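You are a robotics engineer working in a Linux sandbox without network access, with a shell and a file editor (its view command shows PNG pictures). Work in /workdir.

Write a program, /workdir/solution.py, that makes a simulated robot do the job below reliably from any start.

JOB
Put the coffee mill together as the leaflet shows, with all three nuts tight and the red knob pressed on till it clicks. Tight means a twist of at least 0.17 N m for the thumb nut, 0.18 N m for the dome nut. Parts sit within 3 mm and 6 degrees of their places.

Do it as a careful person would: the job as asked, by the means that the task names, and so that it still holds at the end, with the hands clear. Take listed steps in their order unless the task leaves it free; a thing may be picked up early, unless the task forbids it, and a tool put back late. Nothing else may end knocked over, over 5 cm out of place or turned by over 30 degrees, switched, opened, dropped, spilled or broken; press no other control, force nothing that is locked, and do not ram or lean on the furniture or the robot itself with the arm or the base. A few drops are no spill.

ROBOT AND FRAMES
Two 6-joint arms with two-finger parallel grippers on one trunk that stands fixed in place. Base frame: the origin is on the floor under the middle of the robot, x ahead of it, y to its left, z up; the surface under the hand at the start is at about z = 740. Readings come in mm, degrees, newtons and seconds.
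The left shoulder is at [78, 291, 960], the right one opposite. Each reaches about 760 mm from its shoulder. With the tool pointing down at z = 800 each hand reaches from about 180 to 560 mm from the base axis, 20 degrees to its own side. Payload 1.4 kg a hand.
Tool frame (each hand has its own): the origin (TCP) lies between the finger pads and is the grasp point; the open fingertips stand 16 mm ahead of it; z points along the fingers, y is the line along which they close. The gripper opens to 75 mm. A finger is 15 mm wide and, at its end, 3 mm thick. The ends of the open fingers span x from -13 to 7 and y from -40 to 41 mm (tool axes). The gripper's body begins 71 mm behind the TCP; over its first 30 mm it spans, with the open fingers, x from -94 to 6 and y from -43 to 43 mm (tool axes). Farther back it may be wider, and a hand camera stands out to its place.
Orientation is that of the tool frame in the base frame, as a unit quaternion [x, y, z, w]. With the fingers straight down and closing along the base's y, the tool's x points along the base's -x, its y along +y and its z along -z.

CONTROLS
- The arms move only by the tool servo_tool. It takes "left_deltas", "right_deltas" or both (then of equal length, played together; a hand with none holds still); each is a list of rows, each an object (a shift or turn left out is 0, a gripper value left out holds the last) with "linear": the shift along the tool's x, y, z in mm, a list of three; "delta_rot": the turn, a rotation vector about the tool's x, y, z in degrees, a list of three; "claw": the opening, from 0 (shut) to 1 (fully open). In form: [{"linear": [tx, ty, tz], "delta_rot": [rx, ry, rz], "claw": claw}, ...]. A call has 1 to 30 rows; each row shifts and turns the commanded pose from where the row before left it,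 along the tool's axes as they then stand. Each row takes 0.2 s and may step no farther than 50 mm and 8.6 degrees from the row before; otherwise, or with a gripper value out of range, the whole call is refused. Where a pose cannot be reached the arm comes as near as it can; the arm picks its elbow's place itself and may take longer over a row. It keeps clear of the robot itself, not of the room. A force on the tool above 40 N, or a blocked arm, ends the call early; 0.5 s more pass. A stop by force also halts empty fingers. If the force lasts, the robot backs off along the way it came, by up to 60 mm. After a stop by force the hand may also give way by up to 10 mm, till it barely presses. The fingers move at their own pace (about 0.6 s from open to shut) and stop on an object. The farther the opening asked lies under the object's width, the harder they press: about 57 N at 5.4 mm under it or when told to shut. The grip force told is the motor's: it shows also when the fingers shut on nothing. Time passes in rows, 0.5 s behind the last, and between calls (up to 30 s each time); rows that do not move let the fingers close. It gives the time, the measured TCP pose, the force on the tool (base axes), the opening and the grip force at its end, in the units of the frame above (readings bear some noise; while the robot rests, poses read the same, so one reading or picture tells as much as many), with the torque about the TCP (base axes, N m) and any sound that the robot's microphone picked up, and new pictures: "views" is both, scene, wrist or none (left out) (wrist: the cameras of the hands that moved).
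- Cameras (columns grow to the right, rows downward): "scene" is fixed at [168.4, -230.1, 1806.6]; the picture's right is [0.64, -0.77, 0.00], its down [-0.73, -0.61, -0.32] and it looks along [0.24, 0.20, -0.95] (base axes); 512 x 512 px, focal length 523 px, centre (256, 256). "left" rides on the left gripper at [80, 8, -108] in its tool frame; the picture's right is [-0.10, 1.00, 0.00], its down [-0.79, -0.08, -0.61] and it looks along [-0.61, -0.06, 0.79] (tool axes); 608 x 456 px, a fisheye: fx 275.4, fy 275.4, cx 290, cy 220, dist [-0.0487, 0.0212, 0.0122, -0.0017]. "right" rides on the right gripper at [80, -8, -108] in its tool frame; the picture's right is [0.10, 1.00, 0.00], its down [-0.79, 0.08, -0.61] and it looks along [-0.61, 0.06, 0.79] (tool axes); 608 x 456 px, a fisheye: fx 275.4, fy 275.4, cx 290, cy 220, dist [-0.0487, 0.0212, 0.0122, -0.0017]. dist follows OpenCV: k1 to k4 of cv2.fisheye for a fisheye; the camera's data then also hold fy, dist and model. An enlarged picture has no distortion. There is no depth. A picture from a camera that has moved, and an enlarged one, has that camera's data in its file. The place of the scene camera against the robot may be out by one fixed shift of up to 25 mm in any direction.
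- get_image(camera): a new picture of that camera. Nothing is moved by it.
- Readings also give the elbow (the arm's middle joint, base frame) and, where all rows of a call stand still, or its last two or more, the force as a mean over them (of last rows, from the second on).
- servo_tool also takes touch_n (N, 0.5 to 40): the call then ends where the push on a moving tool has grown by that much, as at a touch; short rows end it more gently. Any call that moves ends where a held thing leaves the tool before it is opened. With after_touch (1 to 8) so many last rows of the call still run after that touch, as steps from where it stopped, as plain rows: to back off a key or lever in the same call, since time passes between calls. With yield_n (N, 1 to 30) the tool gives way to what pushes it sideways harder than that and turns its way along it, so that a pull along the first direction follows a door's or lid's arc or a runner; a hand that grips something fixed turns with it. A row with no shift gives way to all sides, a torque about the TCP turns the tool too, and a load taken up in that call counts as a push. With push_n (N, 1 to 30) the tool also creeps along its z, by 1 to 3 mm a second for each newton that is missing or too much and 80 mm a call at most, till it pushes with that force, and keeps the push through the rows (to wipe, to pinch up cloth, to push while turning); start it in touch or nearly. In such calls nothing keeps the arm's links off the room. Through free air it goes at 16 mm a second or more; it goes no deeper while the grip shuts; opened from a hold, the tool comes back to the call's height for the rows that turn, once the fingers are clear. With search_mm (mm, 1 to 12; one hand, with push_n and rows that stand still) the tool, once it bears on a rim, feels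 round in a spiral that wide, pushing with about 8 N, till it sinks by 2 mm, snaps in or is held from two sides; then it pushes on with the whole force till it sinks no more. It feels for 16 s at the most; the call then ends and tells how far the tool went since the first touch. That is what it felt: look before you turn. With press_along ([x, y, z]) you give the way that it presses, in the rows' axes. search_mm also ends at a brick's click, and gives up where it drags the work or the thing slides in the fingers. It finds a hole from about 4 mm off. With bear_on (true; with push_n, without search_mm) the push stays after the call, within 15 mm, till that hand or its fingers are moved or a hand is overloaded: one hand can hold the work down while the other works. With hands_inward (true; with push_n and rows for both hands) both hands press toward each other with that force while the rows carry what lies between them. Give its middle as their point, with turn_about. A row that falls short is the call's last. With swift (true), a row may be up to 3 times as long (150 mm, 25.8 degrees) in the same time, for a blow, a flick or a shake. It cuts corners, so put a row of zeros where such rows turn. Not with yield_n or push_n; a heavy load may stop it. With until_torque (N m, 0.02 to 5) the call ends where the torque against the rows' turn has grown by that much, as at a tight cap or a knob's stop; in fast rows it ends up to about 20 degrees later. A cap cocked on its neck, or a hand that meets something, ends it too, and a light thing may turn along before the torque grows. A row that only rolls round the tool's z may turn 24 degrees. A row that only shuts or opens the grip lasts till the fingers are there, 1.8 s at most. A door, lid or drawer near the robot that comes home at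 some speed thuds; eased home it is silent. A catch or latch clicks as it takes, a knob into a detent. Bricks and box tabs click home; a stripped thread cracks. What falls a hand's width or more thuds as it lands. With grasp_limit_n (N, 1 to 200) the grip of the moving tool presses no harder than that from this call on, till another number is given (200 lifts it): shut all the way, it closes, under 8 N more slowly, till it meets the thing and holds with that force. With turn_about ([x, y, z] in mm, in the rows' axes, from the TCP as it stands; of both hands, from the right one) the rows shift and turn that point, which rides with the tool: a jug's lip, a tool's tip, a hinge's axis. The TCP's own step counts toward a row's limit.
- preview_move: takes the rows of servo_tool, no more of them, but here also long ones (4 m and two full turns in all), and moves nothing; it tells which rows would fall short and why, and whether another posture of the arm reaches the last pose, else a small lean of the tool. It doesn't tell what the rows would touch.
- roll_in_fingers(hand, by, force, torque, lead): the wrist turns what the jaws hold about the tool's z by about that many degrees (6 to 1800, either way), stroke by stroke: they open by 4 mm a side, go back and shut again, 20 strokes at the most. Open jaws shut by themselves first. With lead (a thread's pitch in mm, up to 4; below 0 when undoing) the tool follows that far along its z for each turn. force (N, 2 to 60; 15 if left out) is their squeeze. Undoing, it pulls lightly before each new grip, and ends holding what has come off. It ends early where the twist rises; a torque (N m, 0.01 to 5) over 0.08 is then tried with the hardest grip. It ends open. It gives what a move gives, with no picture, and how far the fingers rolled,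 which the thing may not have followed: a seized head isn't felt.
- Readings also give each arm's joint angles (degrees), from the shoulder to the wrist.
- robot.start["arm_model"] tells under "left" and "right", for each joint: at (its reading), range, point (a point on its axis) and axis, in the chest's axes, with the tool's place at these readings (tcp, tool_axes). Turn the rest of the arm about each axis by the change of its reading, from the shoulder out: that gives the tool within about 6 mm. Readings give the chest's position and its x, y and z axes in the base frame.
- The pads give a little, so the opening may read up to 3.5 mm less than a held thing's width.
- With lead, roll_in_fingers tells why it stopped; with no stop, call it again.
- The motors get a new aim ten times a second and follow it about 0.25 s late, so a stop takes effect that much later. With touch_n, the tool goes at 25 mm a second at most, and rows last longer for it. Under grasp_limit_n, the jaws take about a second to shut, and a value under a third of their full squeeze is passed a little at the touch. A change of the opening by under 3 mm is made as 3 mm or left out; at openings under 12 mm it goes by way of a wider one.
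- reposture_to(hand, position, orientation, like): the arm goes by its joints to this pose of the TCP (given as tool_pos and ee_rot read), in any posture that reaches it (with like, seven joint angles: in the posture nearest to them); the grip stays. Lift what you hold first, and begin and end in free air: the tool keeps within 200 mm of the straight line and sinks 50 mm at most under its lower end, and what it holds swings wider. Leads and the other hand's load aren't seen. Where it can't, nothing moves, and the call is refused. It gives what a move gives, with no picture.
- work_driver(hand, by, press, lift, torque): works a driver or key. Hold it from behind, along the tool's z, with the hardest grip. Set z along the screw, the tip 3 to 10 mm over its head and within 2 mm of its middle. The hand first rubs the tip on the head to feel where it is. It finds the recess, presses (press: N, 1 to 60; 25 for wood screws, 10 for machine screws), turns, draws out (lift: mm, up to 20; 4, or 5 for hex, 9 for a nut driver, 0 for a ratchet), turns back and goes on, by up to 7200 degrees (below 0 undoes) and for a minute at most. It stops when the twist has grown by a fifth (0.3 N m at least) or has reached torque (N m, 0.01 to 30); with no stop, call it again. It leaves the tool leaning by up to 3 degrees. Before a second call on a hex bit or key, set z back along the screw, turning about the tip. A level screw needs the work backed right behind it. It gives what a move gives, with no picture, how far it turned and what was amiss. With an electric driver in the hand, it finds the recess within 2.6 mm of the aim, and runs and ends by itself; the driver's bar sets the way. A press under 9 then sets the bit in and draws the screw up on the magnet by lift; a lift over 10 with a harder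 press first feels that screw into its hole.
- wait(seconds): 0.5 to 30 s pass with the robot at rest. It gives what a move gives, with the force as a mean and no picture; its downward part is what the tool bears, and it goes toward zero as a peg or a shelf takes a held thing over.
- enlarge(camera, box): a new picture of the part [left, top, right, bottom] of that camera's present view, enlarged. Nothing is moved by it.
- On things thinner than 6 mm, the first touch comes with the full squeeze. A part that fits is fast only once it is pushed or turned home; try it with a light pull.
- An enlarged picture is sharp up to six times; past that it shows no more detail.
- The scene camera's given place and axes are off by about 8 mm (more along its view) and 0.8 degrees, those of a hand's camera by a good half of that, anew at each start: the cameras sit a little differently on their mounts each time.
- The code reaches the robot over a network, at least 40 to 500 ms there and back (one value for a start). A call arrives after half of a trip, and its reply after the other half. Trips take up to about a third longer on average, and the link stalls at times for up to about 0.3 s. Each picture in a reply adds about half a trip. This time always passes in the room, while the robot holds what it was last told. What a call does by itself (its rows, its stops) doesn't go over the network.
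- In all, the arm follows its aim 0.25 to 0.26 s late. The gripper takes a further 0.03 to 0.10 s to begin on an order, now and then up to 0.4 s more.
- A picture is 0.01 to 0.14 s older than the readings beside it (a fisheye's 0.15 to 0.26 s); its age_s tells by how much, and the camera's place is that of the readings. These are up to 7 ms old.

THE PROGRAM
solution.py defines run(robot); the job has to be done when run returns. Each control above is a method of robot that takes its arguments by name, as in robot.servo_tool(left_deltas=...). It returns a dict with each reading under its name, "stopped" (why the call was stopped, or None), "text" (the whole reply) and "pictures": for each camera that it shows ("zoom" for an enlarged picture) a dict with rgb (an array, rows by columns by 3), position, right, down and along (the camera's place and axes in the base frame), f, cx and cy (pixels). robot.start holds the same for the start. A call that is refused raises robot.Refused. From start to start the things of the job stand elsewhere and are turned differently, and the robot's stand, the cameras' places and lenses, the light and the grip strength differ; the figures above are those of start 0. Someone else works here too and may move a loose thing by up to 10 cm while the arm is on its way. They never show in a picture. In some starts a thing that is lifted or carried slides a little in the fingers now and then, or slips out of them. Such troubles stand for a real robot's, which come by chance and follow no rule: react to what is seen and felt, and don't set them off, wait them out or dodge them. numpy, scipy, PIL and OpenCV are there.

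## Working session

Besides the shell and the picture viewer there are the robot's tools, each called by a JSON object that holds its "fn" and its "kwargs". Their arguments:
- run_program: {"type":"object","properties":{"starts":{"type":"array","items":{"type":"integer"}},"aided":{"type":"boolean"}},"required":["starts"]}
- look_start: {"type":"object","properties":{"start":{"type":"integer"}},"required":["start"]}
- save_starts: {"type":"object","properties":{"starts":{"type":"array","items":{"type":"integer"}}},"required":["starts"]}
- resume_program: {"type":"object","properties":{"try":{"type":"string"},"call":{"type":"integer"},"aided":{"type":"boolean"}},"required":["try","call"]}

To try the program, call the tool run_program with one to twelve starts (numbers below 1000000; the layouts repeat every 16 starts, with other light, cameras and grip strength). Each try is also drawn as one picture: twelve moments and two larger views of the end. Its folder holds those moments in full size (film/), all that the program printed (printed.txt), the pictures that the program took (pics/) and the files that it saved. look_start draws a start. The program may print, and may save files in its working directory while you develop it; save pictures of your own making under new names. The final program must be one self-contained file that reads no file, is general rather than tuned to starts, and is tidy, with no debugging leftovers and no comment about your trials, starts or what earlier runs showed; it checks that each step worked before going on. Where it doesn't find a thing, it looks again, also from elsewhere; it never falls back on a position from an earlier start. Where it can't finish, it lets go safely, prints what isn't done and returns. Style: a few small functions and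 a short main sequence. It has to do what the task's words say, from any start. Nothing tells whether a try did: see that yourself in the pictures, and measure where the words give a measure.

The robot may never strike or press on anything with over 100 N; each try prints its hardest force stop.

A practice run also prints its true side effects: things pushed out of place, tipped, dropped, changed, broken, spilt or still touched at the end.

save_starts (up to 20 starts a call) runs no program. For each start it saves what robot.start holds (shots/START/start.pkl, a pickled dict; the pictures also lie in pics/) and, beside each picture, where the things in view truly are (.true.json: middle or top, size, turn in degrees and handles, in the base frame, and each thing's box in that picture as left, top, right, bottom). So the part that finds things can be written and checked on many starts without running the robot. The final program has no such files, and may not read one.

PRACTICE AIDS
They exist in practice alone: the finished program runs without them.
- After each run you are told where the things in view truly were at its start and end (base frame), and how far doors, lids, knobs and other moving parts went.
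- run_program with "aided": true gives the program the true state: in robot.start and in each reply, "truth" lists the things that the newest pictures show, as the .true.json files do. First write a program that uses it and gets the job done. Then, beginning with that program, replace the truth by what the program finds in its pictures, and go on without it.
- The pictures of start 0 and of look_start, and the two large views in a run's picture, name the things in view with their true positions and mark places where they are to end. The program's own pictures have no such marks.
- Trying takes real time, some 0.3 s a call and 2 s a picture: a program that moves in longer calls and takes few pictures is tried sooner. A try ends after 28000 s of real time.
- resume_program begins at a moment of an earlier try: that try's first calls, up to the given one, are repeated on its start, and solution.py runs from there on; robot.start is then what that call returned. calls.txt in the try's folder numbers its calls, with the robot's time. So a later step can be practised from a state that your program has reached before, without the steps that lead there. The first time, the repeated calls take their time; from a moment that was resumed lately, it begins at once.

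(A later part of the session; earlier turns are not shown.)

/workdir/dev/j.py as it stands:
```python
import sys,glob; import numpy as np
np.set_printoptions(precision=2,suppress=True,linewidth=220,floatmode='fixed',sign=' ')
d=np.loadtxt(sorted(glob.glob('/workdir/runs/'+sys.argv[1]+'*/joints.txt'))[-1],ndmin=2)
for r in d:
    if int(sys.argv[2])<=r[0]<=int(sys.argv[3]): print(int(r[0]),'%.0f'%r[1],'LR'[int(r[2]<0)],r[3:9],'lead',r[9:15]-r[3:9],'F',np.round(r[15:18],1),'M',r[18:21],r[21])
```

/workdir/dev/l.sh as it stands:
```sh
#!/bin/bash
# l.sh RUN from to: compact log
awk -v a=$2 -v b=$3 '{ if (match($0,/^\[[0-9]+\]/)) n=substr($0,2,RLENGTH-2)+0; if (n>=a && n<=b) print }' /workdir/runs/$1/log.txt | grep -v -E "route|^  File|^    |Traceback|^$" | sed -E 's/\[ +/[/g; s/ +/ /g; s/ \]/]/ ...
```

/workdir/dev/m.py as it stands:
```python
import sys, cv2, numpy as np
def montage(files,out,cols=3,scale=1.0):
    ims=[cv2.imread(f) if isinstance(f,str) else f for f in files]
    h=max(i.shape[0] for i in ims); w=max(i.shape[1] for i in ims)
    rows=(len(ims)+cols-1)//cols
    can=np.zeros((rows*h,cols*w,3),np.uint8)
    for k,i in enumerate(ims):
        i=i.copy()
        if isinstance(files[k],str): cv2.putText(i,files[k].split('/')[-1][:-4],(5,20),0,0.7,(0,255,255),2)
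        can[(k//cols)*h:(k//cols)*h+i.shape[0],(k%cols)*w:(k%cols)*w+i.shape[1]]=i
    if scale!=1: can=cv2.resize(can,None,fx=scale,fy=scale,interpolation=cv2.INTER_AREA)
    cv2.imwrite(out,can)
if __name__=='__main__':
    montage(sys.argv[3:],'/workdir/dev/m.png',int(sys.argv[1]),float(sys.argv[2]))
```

```bash
cd /workdir/dev; python m.py 4 0.6 ../runs/030_start8/v/{038,040,043,046,049}.jpg ../runs/030_start13/v/{030,032,044}.jpg; ./l.sh 030_start13 108 154; ./l.sh 030_start5 100 250 | grep -E "stand|skim|lift|lower|case|push|drawer drawer|mounted|miss|carry"
```

```text
[114] locate lid #22 0.93 d[1.6 2.4 -0.5 -0 -0.2 0] at [286.3 50 739.3] lean 0.2
[114] skim left 1 8.0 [-1.43 44.3 108.75] [398.12 157.99] 42.78
[117] refit mill #23 0.96 d[-0.1 -1.5 -0.1 -0.1 0 -0.3] at [477.8 76.4 739.9] lean 0.1
[125] refit mill #24 0.97 d[1.2 0.9 -0.1 -0 -0.1 0.2] at [479.1 77.2 739.8] lean 0.1
[127] shut case 46.7 [0.73 -0.04 -0.59 -0.34 0.59 0.77]
[128] lifted [-7.48 0.85 12.41 0.08 1.51 -0.02]
[129] skimmed [-6.08 -0.16 13.96 -0.03 0.65 -0.75]
[130] lowered [-7.18 1.68 9.23 0.25 0.84 -0.74]
[134] case case #25 0.95 d[1.4 8.8 -10.7 -0.3 -0.7 -0.3] at [387.4 162 738.5] lean 0.2
[134] fetch drawer left 8.0
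[137] locate drawer #26 0.92 d[0.5 -0.2 -0.8 -0.1 0.1 -0] at [310.2 322.4 739] lean 0.2
[146] locate drawer #27 0.93 d[-0.6 0.8 0.2 0.2 0.1 0.1] at [311.1 323 739] lean 0.3
[149] shut drawer 7.4 [0.21 0.33 -0.07 -0.24 -0.26 0.03]
[151] refit drawer #28 0.94 d[0.7 -0.3 -0.1 0.1 0 -0.2] at [311.4 322.7 759.3] lean 0.5
[154] refit mill #29 0.92 d[0.2 -1.6 1 0.1 -0 0] at [388.6 161.1 739.5] lean 0.1
[154] refit drawer #30 0.65 d[3.6 -0.9 -2.8 0.2 -0.5 -0.3] at [513.7 34.9 750.8] lean 1.8
[154] miss [9.15 -2.35 115.48 0.34 -0.62 1.86]
[106] skim right 1 0.0 [0 -44.3 108] [375.49 -137.84] -124.73
[117] shut case 46.9 [0.51 0.27 0.49 0.09 -0.77 0.29]
[118] lifted [3.49 -5.63 6.14 -0.97 -0.99 0.33]
[119] skimmed [3.59 1 13.98 -0.09 -0.74 -0.41]
[120] lowered [11.73 0.49 9.06 0.04 -1.74 -0.43]
[124] case case #23 0.96 d[0.2 -7.4 -10.5 0.1 1.6 -1.1] at [363.9 -142.7 738.5] lean 0.2
[124] skim right 1 0.24 [0.03 -44.26 108] [375.49 -137.84] -124.73
[134] shut case 47.1 [1.09 0.09 0.79 0.25 0.39 0.84]
[135] lifted [4.84 -1.47 13.66 0.03 -0.83 -0.01]
[136] skimmed [7.52 -3.43 15.92 -0.08 -0.93 -0.2]
[137] lowered [6.25 -2.99 12.55 0.02 -0.63 -0.19]
[141] case case #26 0.97 d[5.1 -9.6 -14 0.2 0.4 -1.6] at [359 -139.9 738.6] lean 0.3
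[141] skim right 1 0.3 [0.05 -44.26 108] [375.49 -137.84] -124.73
[149] shut case 46.5 [0.08 0.05 -0.71 0.26 -0.15 0.49]
[150] lifted [8.13 -1.73 12.38 -0.15 -1.35 0.12]
[151] skimmed [9.23 -3.83 15.22 -0.19 -1.25 -0.03]
[152] lowered [8.4 -3.3 8.67 -0.15 -1.16 -0.03]
[156] case case #29 0.96 d[0.6 -6.2 -9.9 0.2 1 -0.5] at [363.1 -139.3 738.8] lean 0.2
[156] skim right 1 0.18 [-44.26 0.01 108] [375.49 -137.84] -124.73
[165] shut case 46.7 [0.97 -0.77 -0 0.62 -0.15 0.61]
[166] lifted [9.3 -3.87 11.77 -0.74 -1.6 0.28]
[167] skimmed [10.75 -7.18 15.73 -0.76 -1.58 0.07]
[168] lowered [9.7 -8.43 9.45 -1.13 -1.53 0.07]
[172] case case #32 0.95 d[-2.8 -4.4 -10.4 0.7 1.2 -1.8] at [361.9 -135.8 739] lean 0.6
[188] miss [-2.03 -3.6 121.67 -0.9 0.11 -0.2]
[194] miss [-1.61 -1.03 107.62 0.33 -0.03 -0.48]
[203] miss [1.61 -0.07 108.62 -0.17 0.34 0.4]
[209] miss [0.27 -0.32 108.16 -0.03 0.26 0.04]
[210] lower 89.6 [-0.32 1.83 101.06 -1.92 -0.45 -0.2]
[211] lower 89.6 [-0.52 1.55 100.66 -1.9 -0.6 -0.22]
[212] lower 89.6 [1.29 -0.06 90.16 -0.07 -0.09 -0.1]
[213] miss [0.76 -0.55 90.12 0.03 0.12 -0.14]
[214] lower 76.12 [-0.47 -0.17 76.58 0.02 0.13 -0.17]
[215] lower 62.58 [0.11 -0.22 62.97 -0.1 0.12 -0.23]
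[216] lower 48.97 [0.41 0.19 49.4 0.11 0.34 -0.18]
[217] lower 44 [-0.47 0.22 45.7 0.12 0.08 -0.2]
[218] miss [0.08 -0.65 45.81 0.22 -0.33 -0.04]
[222] mounted drawer #49 0.90 d[-0.1 0 -1.1 -0.1 -0.4 0.3] at [275.4 -73.1 753.6] lean 0.7 [0.29 -45.82 -1.69 0.08 -0.33 -0.05]
[222] push left 16.74 0.0
[229] pushed [-1.19 -0.76 1.27 0.83 0.37 -0.18] [-1.7, -0.4, 0.8]
[234] drawer drawer #52 0.80 d[-0.6 -0.9 0.2 -0.1 -0.1 -0.1] at [312.6 -96.6 752.1] lean 0.4 [-0.56 -0.89 0.26 -0.08 -0.12 -0.06]
[234] stand [362.9 -134.44] -126.47 True []
```

View /workdir/dev/m.png

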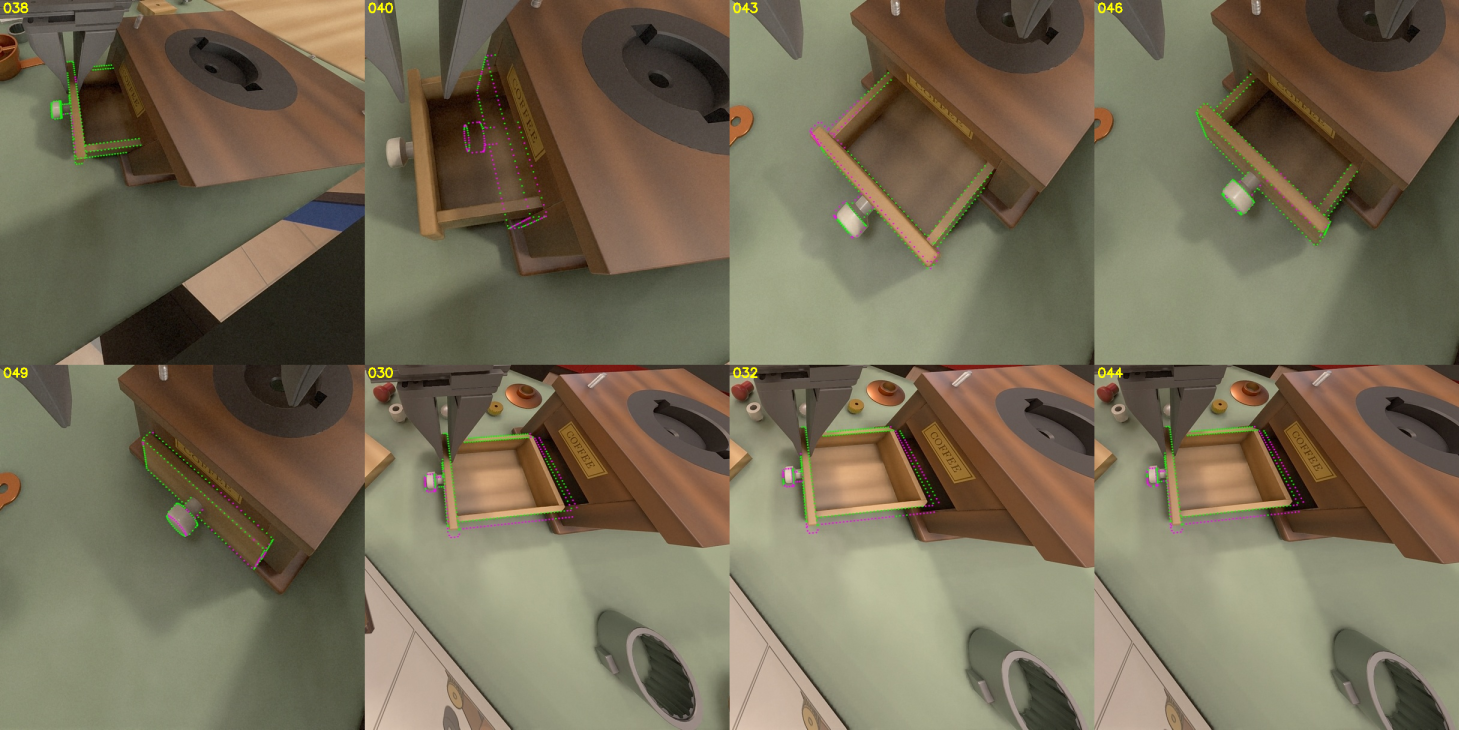

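```bash
cd /workdir/dev; grep -E "^\[1[01][0-9]\]" ../runs/030_start2/log.txt | tail -8 | cut -c1-150; grep -A12 Traceback ../runs/030_start2/log.txt | grep File | cut -d, -f3 | tr '\n' ' '; python j.py 030_start2 109 111; echo; ./l.sh 030_start5 310 480 | grep -v -E "refit|locate"
```

```text
[100] refit crank #18 found 0.91 moved [ 0.3  0.5 -0.6  0.1 -0.   0.6] at [311.3 -47.4 758.4] lean 0.3
[100] route right 2 10.25
[102] refit crank #19 found 0.92 moved [ 0.1  0.  -0.   0.1  0.  -0. ] at [ 290.4 -180.   761.7] lean 0.8
[109] locate crank #20 found 0.90 moved [-0.9  2.3  0.4 -0.  -0.   0.2] at [ 292.6 -179.9  740.4] lean 0.0
[109] fetch drawer left 0.0
[109] route right 1 29.3
[110] route left 1 -0.98
 in attempt  in go  in insert_drawer  in __init__  in fetch 110 322 R [-20.13  -5.02  94.58  80.16  -0.13   0.25] lead [ 0.07  0.02  0.13  0.11  0.11 -0.33] F [ 1.00  0.40  0.20] M [-0.07 -0.02  0.04] 34.3
111 327 L [-40.00   1.08 141.04  39.17  -0.99 -43.44] lead [-2.67 -0.37  1.43 -1.61  0.28 -1.19] F [ 0.90  0.30  3.10] M [ 0.13  0.01  0.05] 21.4

[316] shut hopper 65.3 [1.21 -0.06 0.32 -0.11 -0.05 0.69]
[320] miss [-0.81 1.97 103.95 0.1 -0.12 -0.06]
[326] miss [0.35 -0.34 62.91 -0.41 -0.15 0.46]
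[327] lower 53 [-0.8 2.93 48.49 0.78 0.25 0.37]
[331] miss [-0.74 0.64 15.59 0.05 0.09 0.17]
[336] miss [0.01 0.37 15.51 0.01 -0.13 0.02]
[337] lower 5 [-0.36 1.13 1.54 0.55 0.08 0.02]
[338] lower -2 [-0.43 1.26 0.29 0 -0.11 0.02]
[342] mounted hopper #87 0.89 d[-0.1 -0.3 0.1 -0 0 -0.1] at [362.2 -137.1 839.7] lean 0.2 [-0.57 1 0.43 0 -0.1 -0.1]
== checkpoint 3 342
clock 544.8 725.5
[342] fetch thumb nut right 0.0
[350] shut thumb nut 23.3 [-0.48 -0.64 -0.4 -0.12 -0.73 -0.23]
[355] miss [-0.47 -2.12 17.66 -0.62 0.28 -0.53]
[356] ends [40, -35]
[359] miss [-0.5 -0.39 11.98 -0.35 -0.41 -3.1]
[360] pressed [0.1 0.71 6.04 0.28 -0.25 -0.75]
[361] started [-0.22 1.13 5.38 0.78 0.05 -74.21]
[364] nut thumb nut #96 0.89 d[-0 0 0.1 -0 0 -0] at [374.7 -203.2 847.9] lean 0.3 [-0.05 0.02 5.49 -0 0.02 -0]
[365] stroke 0.09 24.1 22.3 [364.21 -135.72] [0.91 -0.51 3.34 0.1 0.03 -0.84]
[367] stroke 0.09 23.8 15.6 [364.21 -135.72] [0.73 -0.52 2.75 0.12 0.35 -0.68]
[369] stroke 0.08 23.9 16.2 [364.21 -135.72] [0.92 -0.61 2.61 0.1 0.03 -0.84]
[371] stroke 0.06 24.1 21.5 [364.21 -135.72] [0.61 -0.4 2.91 0.03 0.11 -0.85]
[374] nut thumb nut #98 0.90 d[0 -0 -0.6 0 0 0] at [374.6 -204.1 847] lean 0.3 [-0.05 0 4.9 0 0.03 0]
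[375] stroke 0.09 23.8 15.8 [364.73 -136.55] [0.55 -1.04 2.42 -0.15 0.06 -0.9]
[377] stroke 0.04 24.1 21.3 [364.73 -136.55] [0.52 -0.55 2.38 0.08 -0.04 -0.74]
[379] stroke 0.08 23.9 20.3 [364.73 -136.55] [0.72 -0.45 2.36 0.09 0.12 -0.73]
[381] stroke 0.04 23.7 16.1 [364.73 -136.55] [0.6 -0.01 2.32 0.01 0.05 -0.74]
[384] nut thumb nut #100 0.91 d[0 -0 -0.7 -0 0 -0] at [373.8 -204.4 846.5] lean 0.2 [-0.03 -0.01 4.17 -0 0.03 0]
[385] stroke 0.06 24.1 22.1 [364.16 -136.98] [0.25 -0.32 2.75 0.16 0.06 -0.82]
[387] stroke 0.08 23.7 15.2 [364.16 -136.98] [0.45 -0.71 2.1 -0 0.17 -0.83]
[389] stroke 0.01 23.9 16.3 [364.16 -136.98] [0.51 0.32 1.83 0.16 0.16 -0.66]
[391] stroke 0.06 24.1 21.3 [364.16 -136.98] [0.25 -0.72 2.1 0.01 0.33 -0.74]
[394] nut thumb nut #102 0.91 d[0.1 -0 -1 -0 -0 0] at [373.9 -205 845.7] lean 0.4 [0.03 -0.03 3.19 -0 0.02 0]
[395] stroke 0.03 23.7 16.3 [364.3 -137.72] [0.38 -0.12 2.24 0.23 0.14 -0.63]
[397] stroke 0.06 24.1 21.8 [364.3 -137.72] [0.19 -0.87 1.81 0.04 -0.08 -0.96]
[399] stroke 0.09 23.8 20.9 [364.3 -137.72] [0.6 -0.98 1.91 0.05 0.25 -0.72]
[401] stroke 0.06 23.7 15.5 [364.3 -137.72] [0.68 -0.48 1.64 0.21 0.24 -0.63]
[404] nut thumb nut #104 0.91 d[-0 -0 -0.7 0 0 0] at [373.5 -205.3 845.2] lean 0.4 [-0 -0.08 2.52 0 0.02 0]
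[405] stroke 0.06 24.1 21.5 [364.13 -138.27] [0.4 -0.7 1.92 0.11 0.13 -0.76]
[407] stroke 0.1 23.8 19.5 [364.13 -138.27] [0.51 -0.79 1.73 0.04 0.22 -0.76]
[409] stroke 0.08 23.7 16.0 [364.13 -138.27] [0.79 -0.61 2.21 0.21 0.37 -0.75]
[411] stroke 0.06 24.1 21.4 [364.13 -138.27] [0.39 -0.48 1.9 0.04 0.22 -0.85]
[414] nut thumb nut #106 0.91 d[-0 -0 -1 0 0 0] at [373.1 -206.1 844.4] lean 0.7 [-0.03 -0.11 1.56 0.01 0.03 0]
[415] stroke 0.07 23.9 16.4 [363.8 -139.33] [0.05 -1.08 1.91 -0.03 0.11 -0.69]
[417] stroke 0.08 23.7 20.0 [363.8 -139.33] [0.61 -0.27 1.92 0.22 0.18 -0.68]
[419] stroke 0.07 24.1 22.3 [363.8 -139.33] [0.64 -0.99 2.09 0.07 0.35 -0.77]
[421] stroke 0.09 23.8 16.7 [363.8 -139.33] [0.56 -1.49 2.23 -0.09 0.36 -0.94]
[424] nut thumb nut #108 0.93 d[0 0 -0.6 -0 -0 0] at [372.8 -206.6 844.1] lean 0.6 [0.01 -0.1 0.99 -0.01 0.02 0]
[425] stroke 0.04 24.1 21.3 [363.94 -139.75] [0.15 -0.76 2.34 0.01 0.2 -0.65]
[427] stroke 0.03 23.9 21.0 [363.94 -139.75] [0.36 -0.94 1.88 -0.15 0.21 -0.82]
[429] stroke 0.1 23.7 15.3 [363.94 -139.75] [0.82 -0.36 1.82 0.17 0.19 -0.81]
[431] stroke 0.03 24.1 21.4 [363.94 -139.75] [0.83 -0.3 1.86 -0.14 0.22 -0.91]
[434] nut thumb nut #110 0.91 d[0 0 -0.9 0 0 0] at [372.6 -207.4 843.4] lean 0.8 [0.01 -0.09 0.09 0.02 0.02 0]
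[439] firm 0.06
[440] firm 0.05
[444] firm 0.07
[445] firm 0.02
[449] firm 0.0
[450] firm 0.04
[454] firm 0.08
[455] firm 0.27
[460] firm 0.4
[463] nut thumb nut #112 0.87 d[-0.1 0 0.3 -0 -0 -0] at [371.7 -205.8 842.7] lean 0.6 [-0.05 -0.06 0.42 0.02 0.01 0]
== checkpoint 4 464
clock 544.8 989.7
[464] fetch thumb nut right 0.0
[474] shut thumb nut 23.5 [0.25 0.98 -0 -0.38 -0.47 -0.02]
mill.Lost: the case is not where it was
!! 478 Lost('the case is not where it was')
```

```bash
cd /workdir/dev; ./l.sh 030_start5 474 480; ./l.sh 030_start1 330 400 | grep -v -E "refit mill|^clock"; echo; ./l.sh 030_start6 345 400 | grep -v -E "refit mill|^clock|^ *0\.[0-9]"
```

```text
[474] shut thumb nut 23.5 [0.25 0.98 -0 -0.38 -0.47 -0.02]
[476] refit thumb nut #115 0.83 d[-0.7 0.5 -0.2 -0.6 -0.2 -0] at [476 -346.2 756.4] lean 0.7
[478] refit mill #116 0.44 d[-0.2 0.1 -3.6 -0.1 -0.5 -0] at [362.3 -138.9 736.2] lean 1.0
mill.Lost: the case is not where it was
!! 478 Lost('the case is not where it was')
[330] lower 8.98 [1.16 -0.8 9.92 0.24 -0.23 -0.11]
[331] lower -2 [0.08 -0.91 0.3 0.17 0.07 -0.24]
[335] mounted collar #94 0.85 d[0.1 0.9 -0.1 0.1 0.1 0.2] at [292.5 62.8 900.7] lean 0.1 [0.22 0.01 0.22 0.26 0.19 0]
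== checkpoint 8 335
[337] base spindle #96 0.86 d[-0 0 -0 -0 -0 1.1] at [291 63.2 818.4] lean 0.4
[337] square [0.91 0.86 0.79 0.75 0.64 0.55 0.5 0.49 0.45 0.46 0.5 0.47 0.45 0.43 0.49 0.46 0.43 0.42 0.42 0.4 0.35 0.38 0.37 0.4 0.41 0.44 0.54 0.62 
[337] square spindle #97 0.91 d[-0 0 -0 0 0 0] at [291 63.2 818.4] lean 0.4
[337] fetch crank right 8.0
[340] locate crank #98 0.92 d[-0.7 1.2 -0.5 -0 -0.2 0.3] at [353.6 -184.2 740.8] lean 0.4
[344] locate crank #99 0.90 d[-0.6 0.1 -0 -0 -0 -0.1] at [354.2 -184 740.7] lean 0.4
[346] shut crank 20.9 [0.14 -0.03 -0.42 0.07 0.17 0.15]
[348] refit crank #100 0.89 d[-0 -0.1 -0.5 -0.1 0.1 0] at [356.1 -183 760.9] lean 0.1
[350] base spindle #102 0.80 d[-0 -0.1 -0 0.2 -0 -1.5] at [292.9 63.1 819.2] lean 0.5
[350] refit crank #103 0.90 d[-0.1 -0 -0.2 0.1 0.2 -0.1] at [293.4 63.3 938.4] lean 0.6
[350] miss [-1.52 0.33 26.25 0.44 -0.83 0.93]
[356] base spindle #105 0.76 d[-0.1 -0 -0 0 -0.1 0.6] at [292.8 62.7 818.6] lean 0.4
[356] refit crank #106 0.86 d[-0 -0.1 -0.2 0.1 0.2 -0] at [292.2 62.6 933.8] lean 0.6
[356] miss [-0.12 0.05 22.21 0.11 0.1 -1.25]
[357] lower 13 [-0.68 0.44 12.03 0.12 0.03 -0.13]
[358] lower -2 [-0.5 0.59 -0.62 0.05 0.27 -0.09]
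[362] mounted crank #108 0.61 d[0.1 0.3 -0.4 1.5 0.6 1.9] at [291.6 63.2 911.4] lean 2.1 [-0.49 -0.11 -0.63 1.57 0.86 1.78]
== checkpoint 9 362
[362] fetch dome nut left 0.0
[366] locate dome nut #109 0.46 d[0.4 0.6 0.5 -0 -0.1 0.2] at [355.3 -76.6 739] lean 0.1
!! the dome nut is not where it was
[387] inspected dome nut #110 0.70 d[0 -0 -0 0 -0 -0] at [354.6 -78 739.1] lean 0.1 [355 -75 740]
[389] inspected dome nut #111 0.69 d[0 0 -0 0 0 0] at [351.1 -76.6 757.2] lean 164.9 [354.81 -77.99 740]
[389] dome nut 0.69 [352.47 -78.63 748.28] 164.95
[389] carry dome nut right 30.0 44.95 [343.9 -89.39 752.46] 90.5
[392] locate dome nut #112 0.49 d[3.6 1.6 0.4 -0 0.7 -2.7] at [355 -76.4 757.2] lean 164.9
mill.Lost: the dome nut is not where it was
!! 392 Lost('the dome nut is not where it was')

[346] base spindle #84 0.78 d[-0.1 0.1 -0 -0.1 -0.1 -0.8] at [276.2 39.1 819.9] lean 0.5
[346] refit collar #85 0.90 d[0.1 0 -0.2 -0 -0.1 0] at [275.7 38.7 936] lean 0.9
[346] miss [-0.16 0.26 34.11 -0.95 0.57 -0.18]
[347] lower 24 [1.16 1.49 23.06 -0.18 -0.13 -0.36]
[348] lower 9.06 [0.68 0.86 9.82 -0.15 0.22 -0.33]
[349] lower -2 [0.78 0.4 -0.79 -0.25 0.08 -0.31]
[353] mounted collar #87 0.81 d[0.1 -0.5 0.9 0.4 -1.3 -0] at [275.9 38.3 901.1] lean 1.1 [0.97 -0.07 0.13 0.18 -1.17 -0.31]
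== checkpoint 8 353
[356] base spindle #89 0.78 d[0 0 -0 -0 0 5.4] at [275.6 39.6 819.9] lean 0.4
[356] square [0.74 0.71 0.64 0.51 0.45 0.44 0.43 0.38 0.47 0.38 0.38 0.39 0.39 0.41 0.31 0.33 0.34 0.33 0.35 0.34 0.33 0.36 0.41 0.46 0.5 0.56 0.64 0.
[356] square spindle #90 0.79 d[0 -0 0 0 0 -0] at [275.6 39.6 819.9] lean 0.4
[356] fetch crank left 0.0
[361] locate crank #91 0.87 d[-3.5 2 0.1 -0 0 0.4] at [292.6 -70.5 740.2] lean 0.1
[365] locate crank #92 0.84 d[2.1 -1.8 0 0 0.1 -0.5] at [290.5 -72 740.3] lean 0.0
[368] shut crank 20.7 [0.23 -0.14 -0.64 -0.42 -0.61 0.27]
[370] refit crank #93 0.75 d[0.8 -0.2 -0.3 0.1 0.3 0.3] at [289.4 -71.9 756.8] lean 0.5
[373] base spindle #95 0.85 d[0 0.1 -0 -0.1 0 2.7] at [274.5 39.4 819.7] lean 0.4
[373] refit crank #96 0.77 d[0.3 0.1 -0.6 0.2 -0.3 0.5] at [275.1 36.4 940.3] lean 0.7
[373] miss [0.21 -2.29 27.58 0.19 -0.36 -2.72]
[378] base spindle #98 0.87 d[0.1 0 -0 -0 0.1 0.6] at [274.9 39.7 819.4] lean 0.3
[378] refit crank #99 0.77 d[0.1 -0.1 -0.1 0.1 -0.1 -0] at [274.7 38.7 935.3] lean 0.8
[378] miss [-0.17 -0.38 22.96 0.39 -0.39 -0.87]
[379] lower 13 [-0.55 -1.25 12 0.09 -0.32 -0.48]
[380] lower -2 [0.12 -1.12 7.08 -0.11 -0.47 -0.37]
[381] lower -2 [-0.28 -1.31 6.97 -0.63 -0.68 -0.24]
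[382] lower -2 [-0.14 -1.35 7.06 -0.74 -0.63 -0.24]
[383] lower -2 [0.07 -1.22 7.05 -0.74 -0.63 -0.18]
[387] mounted crank #101 0.52 d[0.3 0.2 0.3 -0.2 0 -1] at [274.6 37.9 919.8] lean 0.6 [0.4 -0.39 7.4 -0.89 -0.6 -1.14]
mill.Lost: the crank is not on its seat
!! 387 Lost('the crank is not on its seat')
```

```bash
cd /workdir/dev; ./l.sh 030_start11 305 440 | grep -v -E "refit mill|^clock|^ *0\.[0-9]" | cut -c1-130; grep -E "^\[.*(mounted|check)|^clock" ../runs/030_start1/log.txt | cut -c1-200 | sed -E 's/ +/ /g; s/moved.*lean//'
```

```text
[310] base spindle #87 0.00 d[-0 -0 -0 0 -0 -0] at [283.6 -37.4 818.1] lean 0.1
[310] refit collar #88 0.89 d[0.1 -0 -0.2 -0 0.1 0] at [284.9 -38.9 934.5] lean 1.3
[310] miss [-1.87 -0.23 34.36 -1.3 0.24 -4.97]
[315] base spindle #90 0.42 d[-0.1 -0 0 0 -0.1 0] at [283.6 -37.6 818.4] lean 0.2
[315] refit collar #91 0.92 d[0.1 0 -0.1 0.1 -0.1 0] at [283.6 -37.1 934] lean 1.9
[315] miss [0.11 -0.45 33.64 -1.77 -0.61 -8.72]
[316] lower 24 [0.22 -2.38 21.13 -0.34 -0.13 -0.33]
[317] lower 7.13 [-0.54 -0.86 5.88 -0.03 0.01 -0.17]
[318] lower -2 [-0.38 -1.52 -0.23 -0.14 -0.04 -0.18]
[322] mounted collar #93 0.82 d[0.3 1.5 0.4 0.9 -0.9 0.2] at [283.8 -36.4 900] lean 1.1 [0.02 0.01 0.19 0.81 -0.9 -0]
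== checkpoint 8 322
[324] base spindle #95 0.82 d[-0 0.1 0 -0.1 0 -3] at [283.9 -38.3 818.7] lean 0.2
[324] square [0.8 0.7 0.6 0.54 0.48 0.41 0.39 0.38 0.3 0.27 0.33 0.33 0.36 0.36 0.36 0.36 0.42 0.41 0.4 0.37 0.37 0.37 0.38 0.38 0
[324] square spindle #96 0.80 d[-0 -0 -0 0 -0 0] at [283.9 -38.3 818.7] lean 0.2
[324] fetch crank right 0.0
[328] locate crank #97 0.89 d[-2.3 1 -0.1 -0 -0 -0.1] at [297.7 -269.6 740.1] lean 0.0
[332] locate crank #98 0.87 d[-0.7 -0.5 0.1 0.1 0.1 0.2] at [298.5 -269 740.3] lean 0.1
[341] shut crank 20.5 [0.64 -0.33 -1.09 0.56 0.38 -0.04]
[343] refit crank #99 0.58 d[1.6 -2.3 1.5 -0.1 -0.3 -0.4] at [298.4 -264.4 762.7] lean 0.6
[345] base spindle #101 0.89 d[0 0 -0 -0 0 -2.2] at [285.6 -38.5 819.1] lean 0.3
[345] refit crank #102 0.61 d[0.4 -0.3 -0.8 0.2 -0 0] at [285.5 -34.4 939.9] lean 0.4
[345] miss [-2.07 -4.29 27.75 -0.05 0.03 2.29]
[349] base spindle #104 0.78 d[0 0 -0 -0 0 -0.9] at [282.9 -36.1 818.7] lean 0.5
[349] refit crank #105 0.62 d[0.3 -0.2 -0.7 0.1 -0 0] at [285.1 -38.8 933.9] lean 0.6
[349] miss [-0.74 2.49 22.24 0.94 0.27 0.34]
[354] base spindle #107 0.81 d[0 0 -0 -0 0 -1.5] at [283 -36.8 818.4] lean 0.4
[354] refit crank #108 0.62 d[0.2 -0.2 -0.4 0.1 0 0] at [283 -36.4 935] lean 0.8
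[354] miss [0.16 -1.03 23.53 -0.28 0.59 0.69]
[356] base spindle #110 0.90 d[0 -0 -0 0 0 0.6] at [283 -36.7 819] lean 0.4
[356] refit crank #111 0.64 d[0.1 -0.1 -0.3 -0 0.1 -0] at [283.5 -37.2 932.3] lean 0.3
[356] miss [0.02 -0.12 20.35 0.14 0.3 -0.25]
[357] lower 13 [-1.39 -1.52 11.8 -0.16 0.33 0.34]
[358] lower -2 [-2.95 0.69 9.13 0.39 0.95 -0.2]
[359] lower -2 [-2.64 0.84 8.69 0.14 1.4 -0.05]
[360] lower -2 [-3.19 0.52 8.34 0.02 1.62 -0.08]
[361] lower -2 [-2.72 0.07 8.33 -0.22 1.62 -0.07]
[365] mounted crank #113 0.42 d[2.6 -0.3 -6.7 -0.2 -1.3 -0.9] at [285.6 -38.4 911.9] lean 0.7 [-0.01 0.33 0.59 -0.48 0.32 -0.95]
== checkpoint 9 365
[365] carry dome nut right 16.0 16.07 [334.78 125 739.3] 0.0
mill.Failed: the right arm was held up: out of reach
== checkpoint 10 370
[370] carry knob right 24.0 53.83 [320 -205 740] 0.0
[373] locate knob #114 0.78 d[1.5 -1.3 0.5 0 -0.4 -0.1] at [320.7 -158.5 747.7] lean 77.8
[376] locate knob #115 0.82 d[-1 -0.5 -0.8 0.1 0.3 0.1] at [319.6 -157.9 747] lean 77.9
[380] shut knob 26.0 [-0.11 -0.96 0.33 -0.03 0.2 0.07]
[382] refit knob #116 0.85 d[-0.5 -1 -0.1 -0.4 -0.2 -0] at [320.8 -158 767.6] lean 77.5
[386] refit knob #117 0.87 d[-0 1.6 0.4 0.3 -0.2 -0] at [320.6 -206.7 765.4] lean 0.6
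[392] locate knob #118 0.84 d[-3.7 -1.4 -0.9 -0 0.1 0] at [324 -205 739.1] lean 0.1
[392] fetch knob right 0.0
[396] locate knob #119 0.87 d[-0.4 1.7 -0.5 0.3 0.3 -0.8] at [323.9 -206.8 738.6] lean 0.5
[399] locate knob #120 0.81 d[-0.5 0.9 -0.2 0.3 0.1 -2.3] at [324 -207.9 738.4] lean 0.8
[405] shut knob 26.1 [0.03 0.43 -0.13 0.3 -0.02 -0.27]
[407] refit knob #121 0.92 d[0.1 -1.5 0.5 0 0.1 -0] at [325.3 -206.3 758.8] lean 1.0
[410] base crank #123 0.21 d[0 -1 -0 0 0 -1.4] at [284.8 -38.6 913.1] lean 0.6
[410] refit knob #124 0.95 d[-0.2 0.1 -0.4 0.1 0.1 0] at [211.3 -72.6 946.4] lean 1.2
[410] miss [0.37 1.35 25.21 0.46 0.47 -0.2]
[415] base crank #126 0.17 d[0 -0.1 -0 -0 0 -0.2] at [283.5 -37.2 912.8] lean 0.8
[415] refit knob #127 0.95 d[-0.1 0.1 -0.1 0.2 0.1 0] at [210.5 -73.5 940.8] lean 1.0
[415] miss [0.89 -0.67 19.94 0.29 0.04 -1.59]
[417] base crank #129 0.18 d[0 0.8 -0 -0 0 1] at [284.9 -38.5 912.5] lean 0.8
[417] refit knob #130 0.95 d[0 -0.1 0.1 0 0 -0] at [209.2 -72.6 940.8] lean 1.1
[417] miss [-1.7 0.99 20 0.27 0.03 -0.76]
[419] base crank #132 0.18 d[0 -0.4 -0 -0 0 -0.6] at [284 -37.6 912.7] lean 0.8
[419] refit knob #133 0.95 d[-0 0 -0 0 0 -0] at [210.9 -73.6 940.8] lean 1.1
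[419] miss [0.89 -0.57 19.97 0.31 0.06 -1.29]
[420] lower 10.4 [0.84 0.96 9.66 0.55 -0.04 -0.03]
[421] lower -2 [0.53 1.08 -2.75 0.49 -0.01 -0.23]
[422] press 5 [-0.83 -1.34 -3.2 -0.14 0.37 -0.18] [-0.8, -0.8, 1.4] False
[423] press 10 [-4.43 -1.38 -8.71 -0.53 1.62 -0.13] [-0.6, 0.2, 2.8] False
[424] press 15 [-8.64 -3.65 -16.46 -1.48 2.92 -0.62] [0.4, 1.1, 3.2] False
[425] press 20 [-13.26 -5.93 -22.73 -2.13 4.33 -0.52] [-0.2, -0.3, 2.4] False
[426] press 25 [-18.95 -8.84 -33.77 -3.63 6.07 -0.56] [0.2, 0.3, 1.6] False
[427] press 30 [-26.08 -15.85 -45.66 -5.57 8.18 -0.8] [-0.2, -1.0, -0.7] False
[431] mounted knob #135 0.16 d[16.7 9.8 49.8 5.9 -8.1 0.8] at [208.9 -73.2 919.7] lean 0.8 [0.22 0.2 -0.16 0.34 0.04 -0]
== checkpoint 11 431
[132] mounted spindle #26 found 0.85  0.5 [ 0.36 0.15 0.13 -0.04 -0.76 0.92]
clock 356.6 281.6
[160] mounted ring burr #35 found 0.90  1.5 [ 0.57 -0.42 -0.45 1.27 0.07 -0. ]
clock 421.4 281.6
[200] mounted hopper #50 found 0.89  0.3 [-0.76 0.76 0.41 0.22 0.26 0.04]
clock 502.3 281.6
[234] mounted bush #64 found 0.89  0.7 [ 0.14 -0.05 1.24 0.68 0.14 0. ]
clock 522.9 578.5
[300] mounted lid #80 found 0.83  0.1 [ 0.7 -0.36 -0.68 -0.02 -0.21 0.17]
clock 723.6 650.3
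[335] mounted collar #94 found 0.85  0.1 [0.22 0.01 0.22 0.26 0.19 0. ]
clock 734.1 791.2
[362] mounted crank #108 found 0.61  2.1 [-0.49 -0.11 -0.63 1.57 0.86 1.78]
clock 734.1 841.6
```

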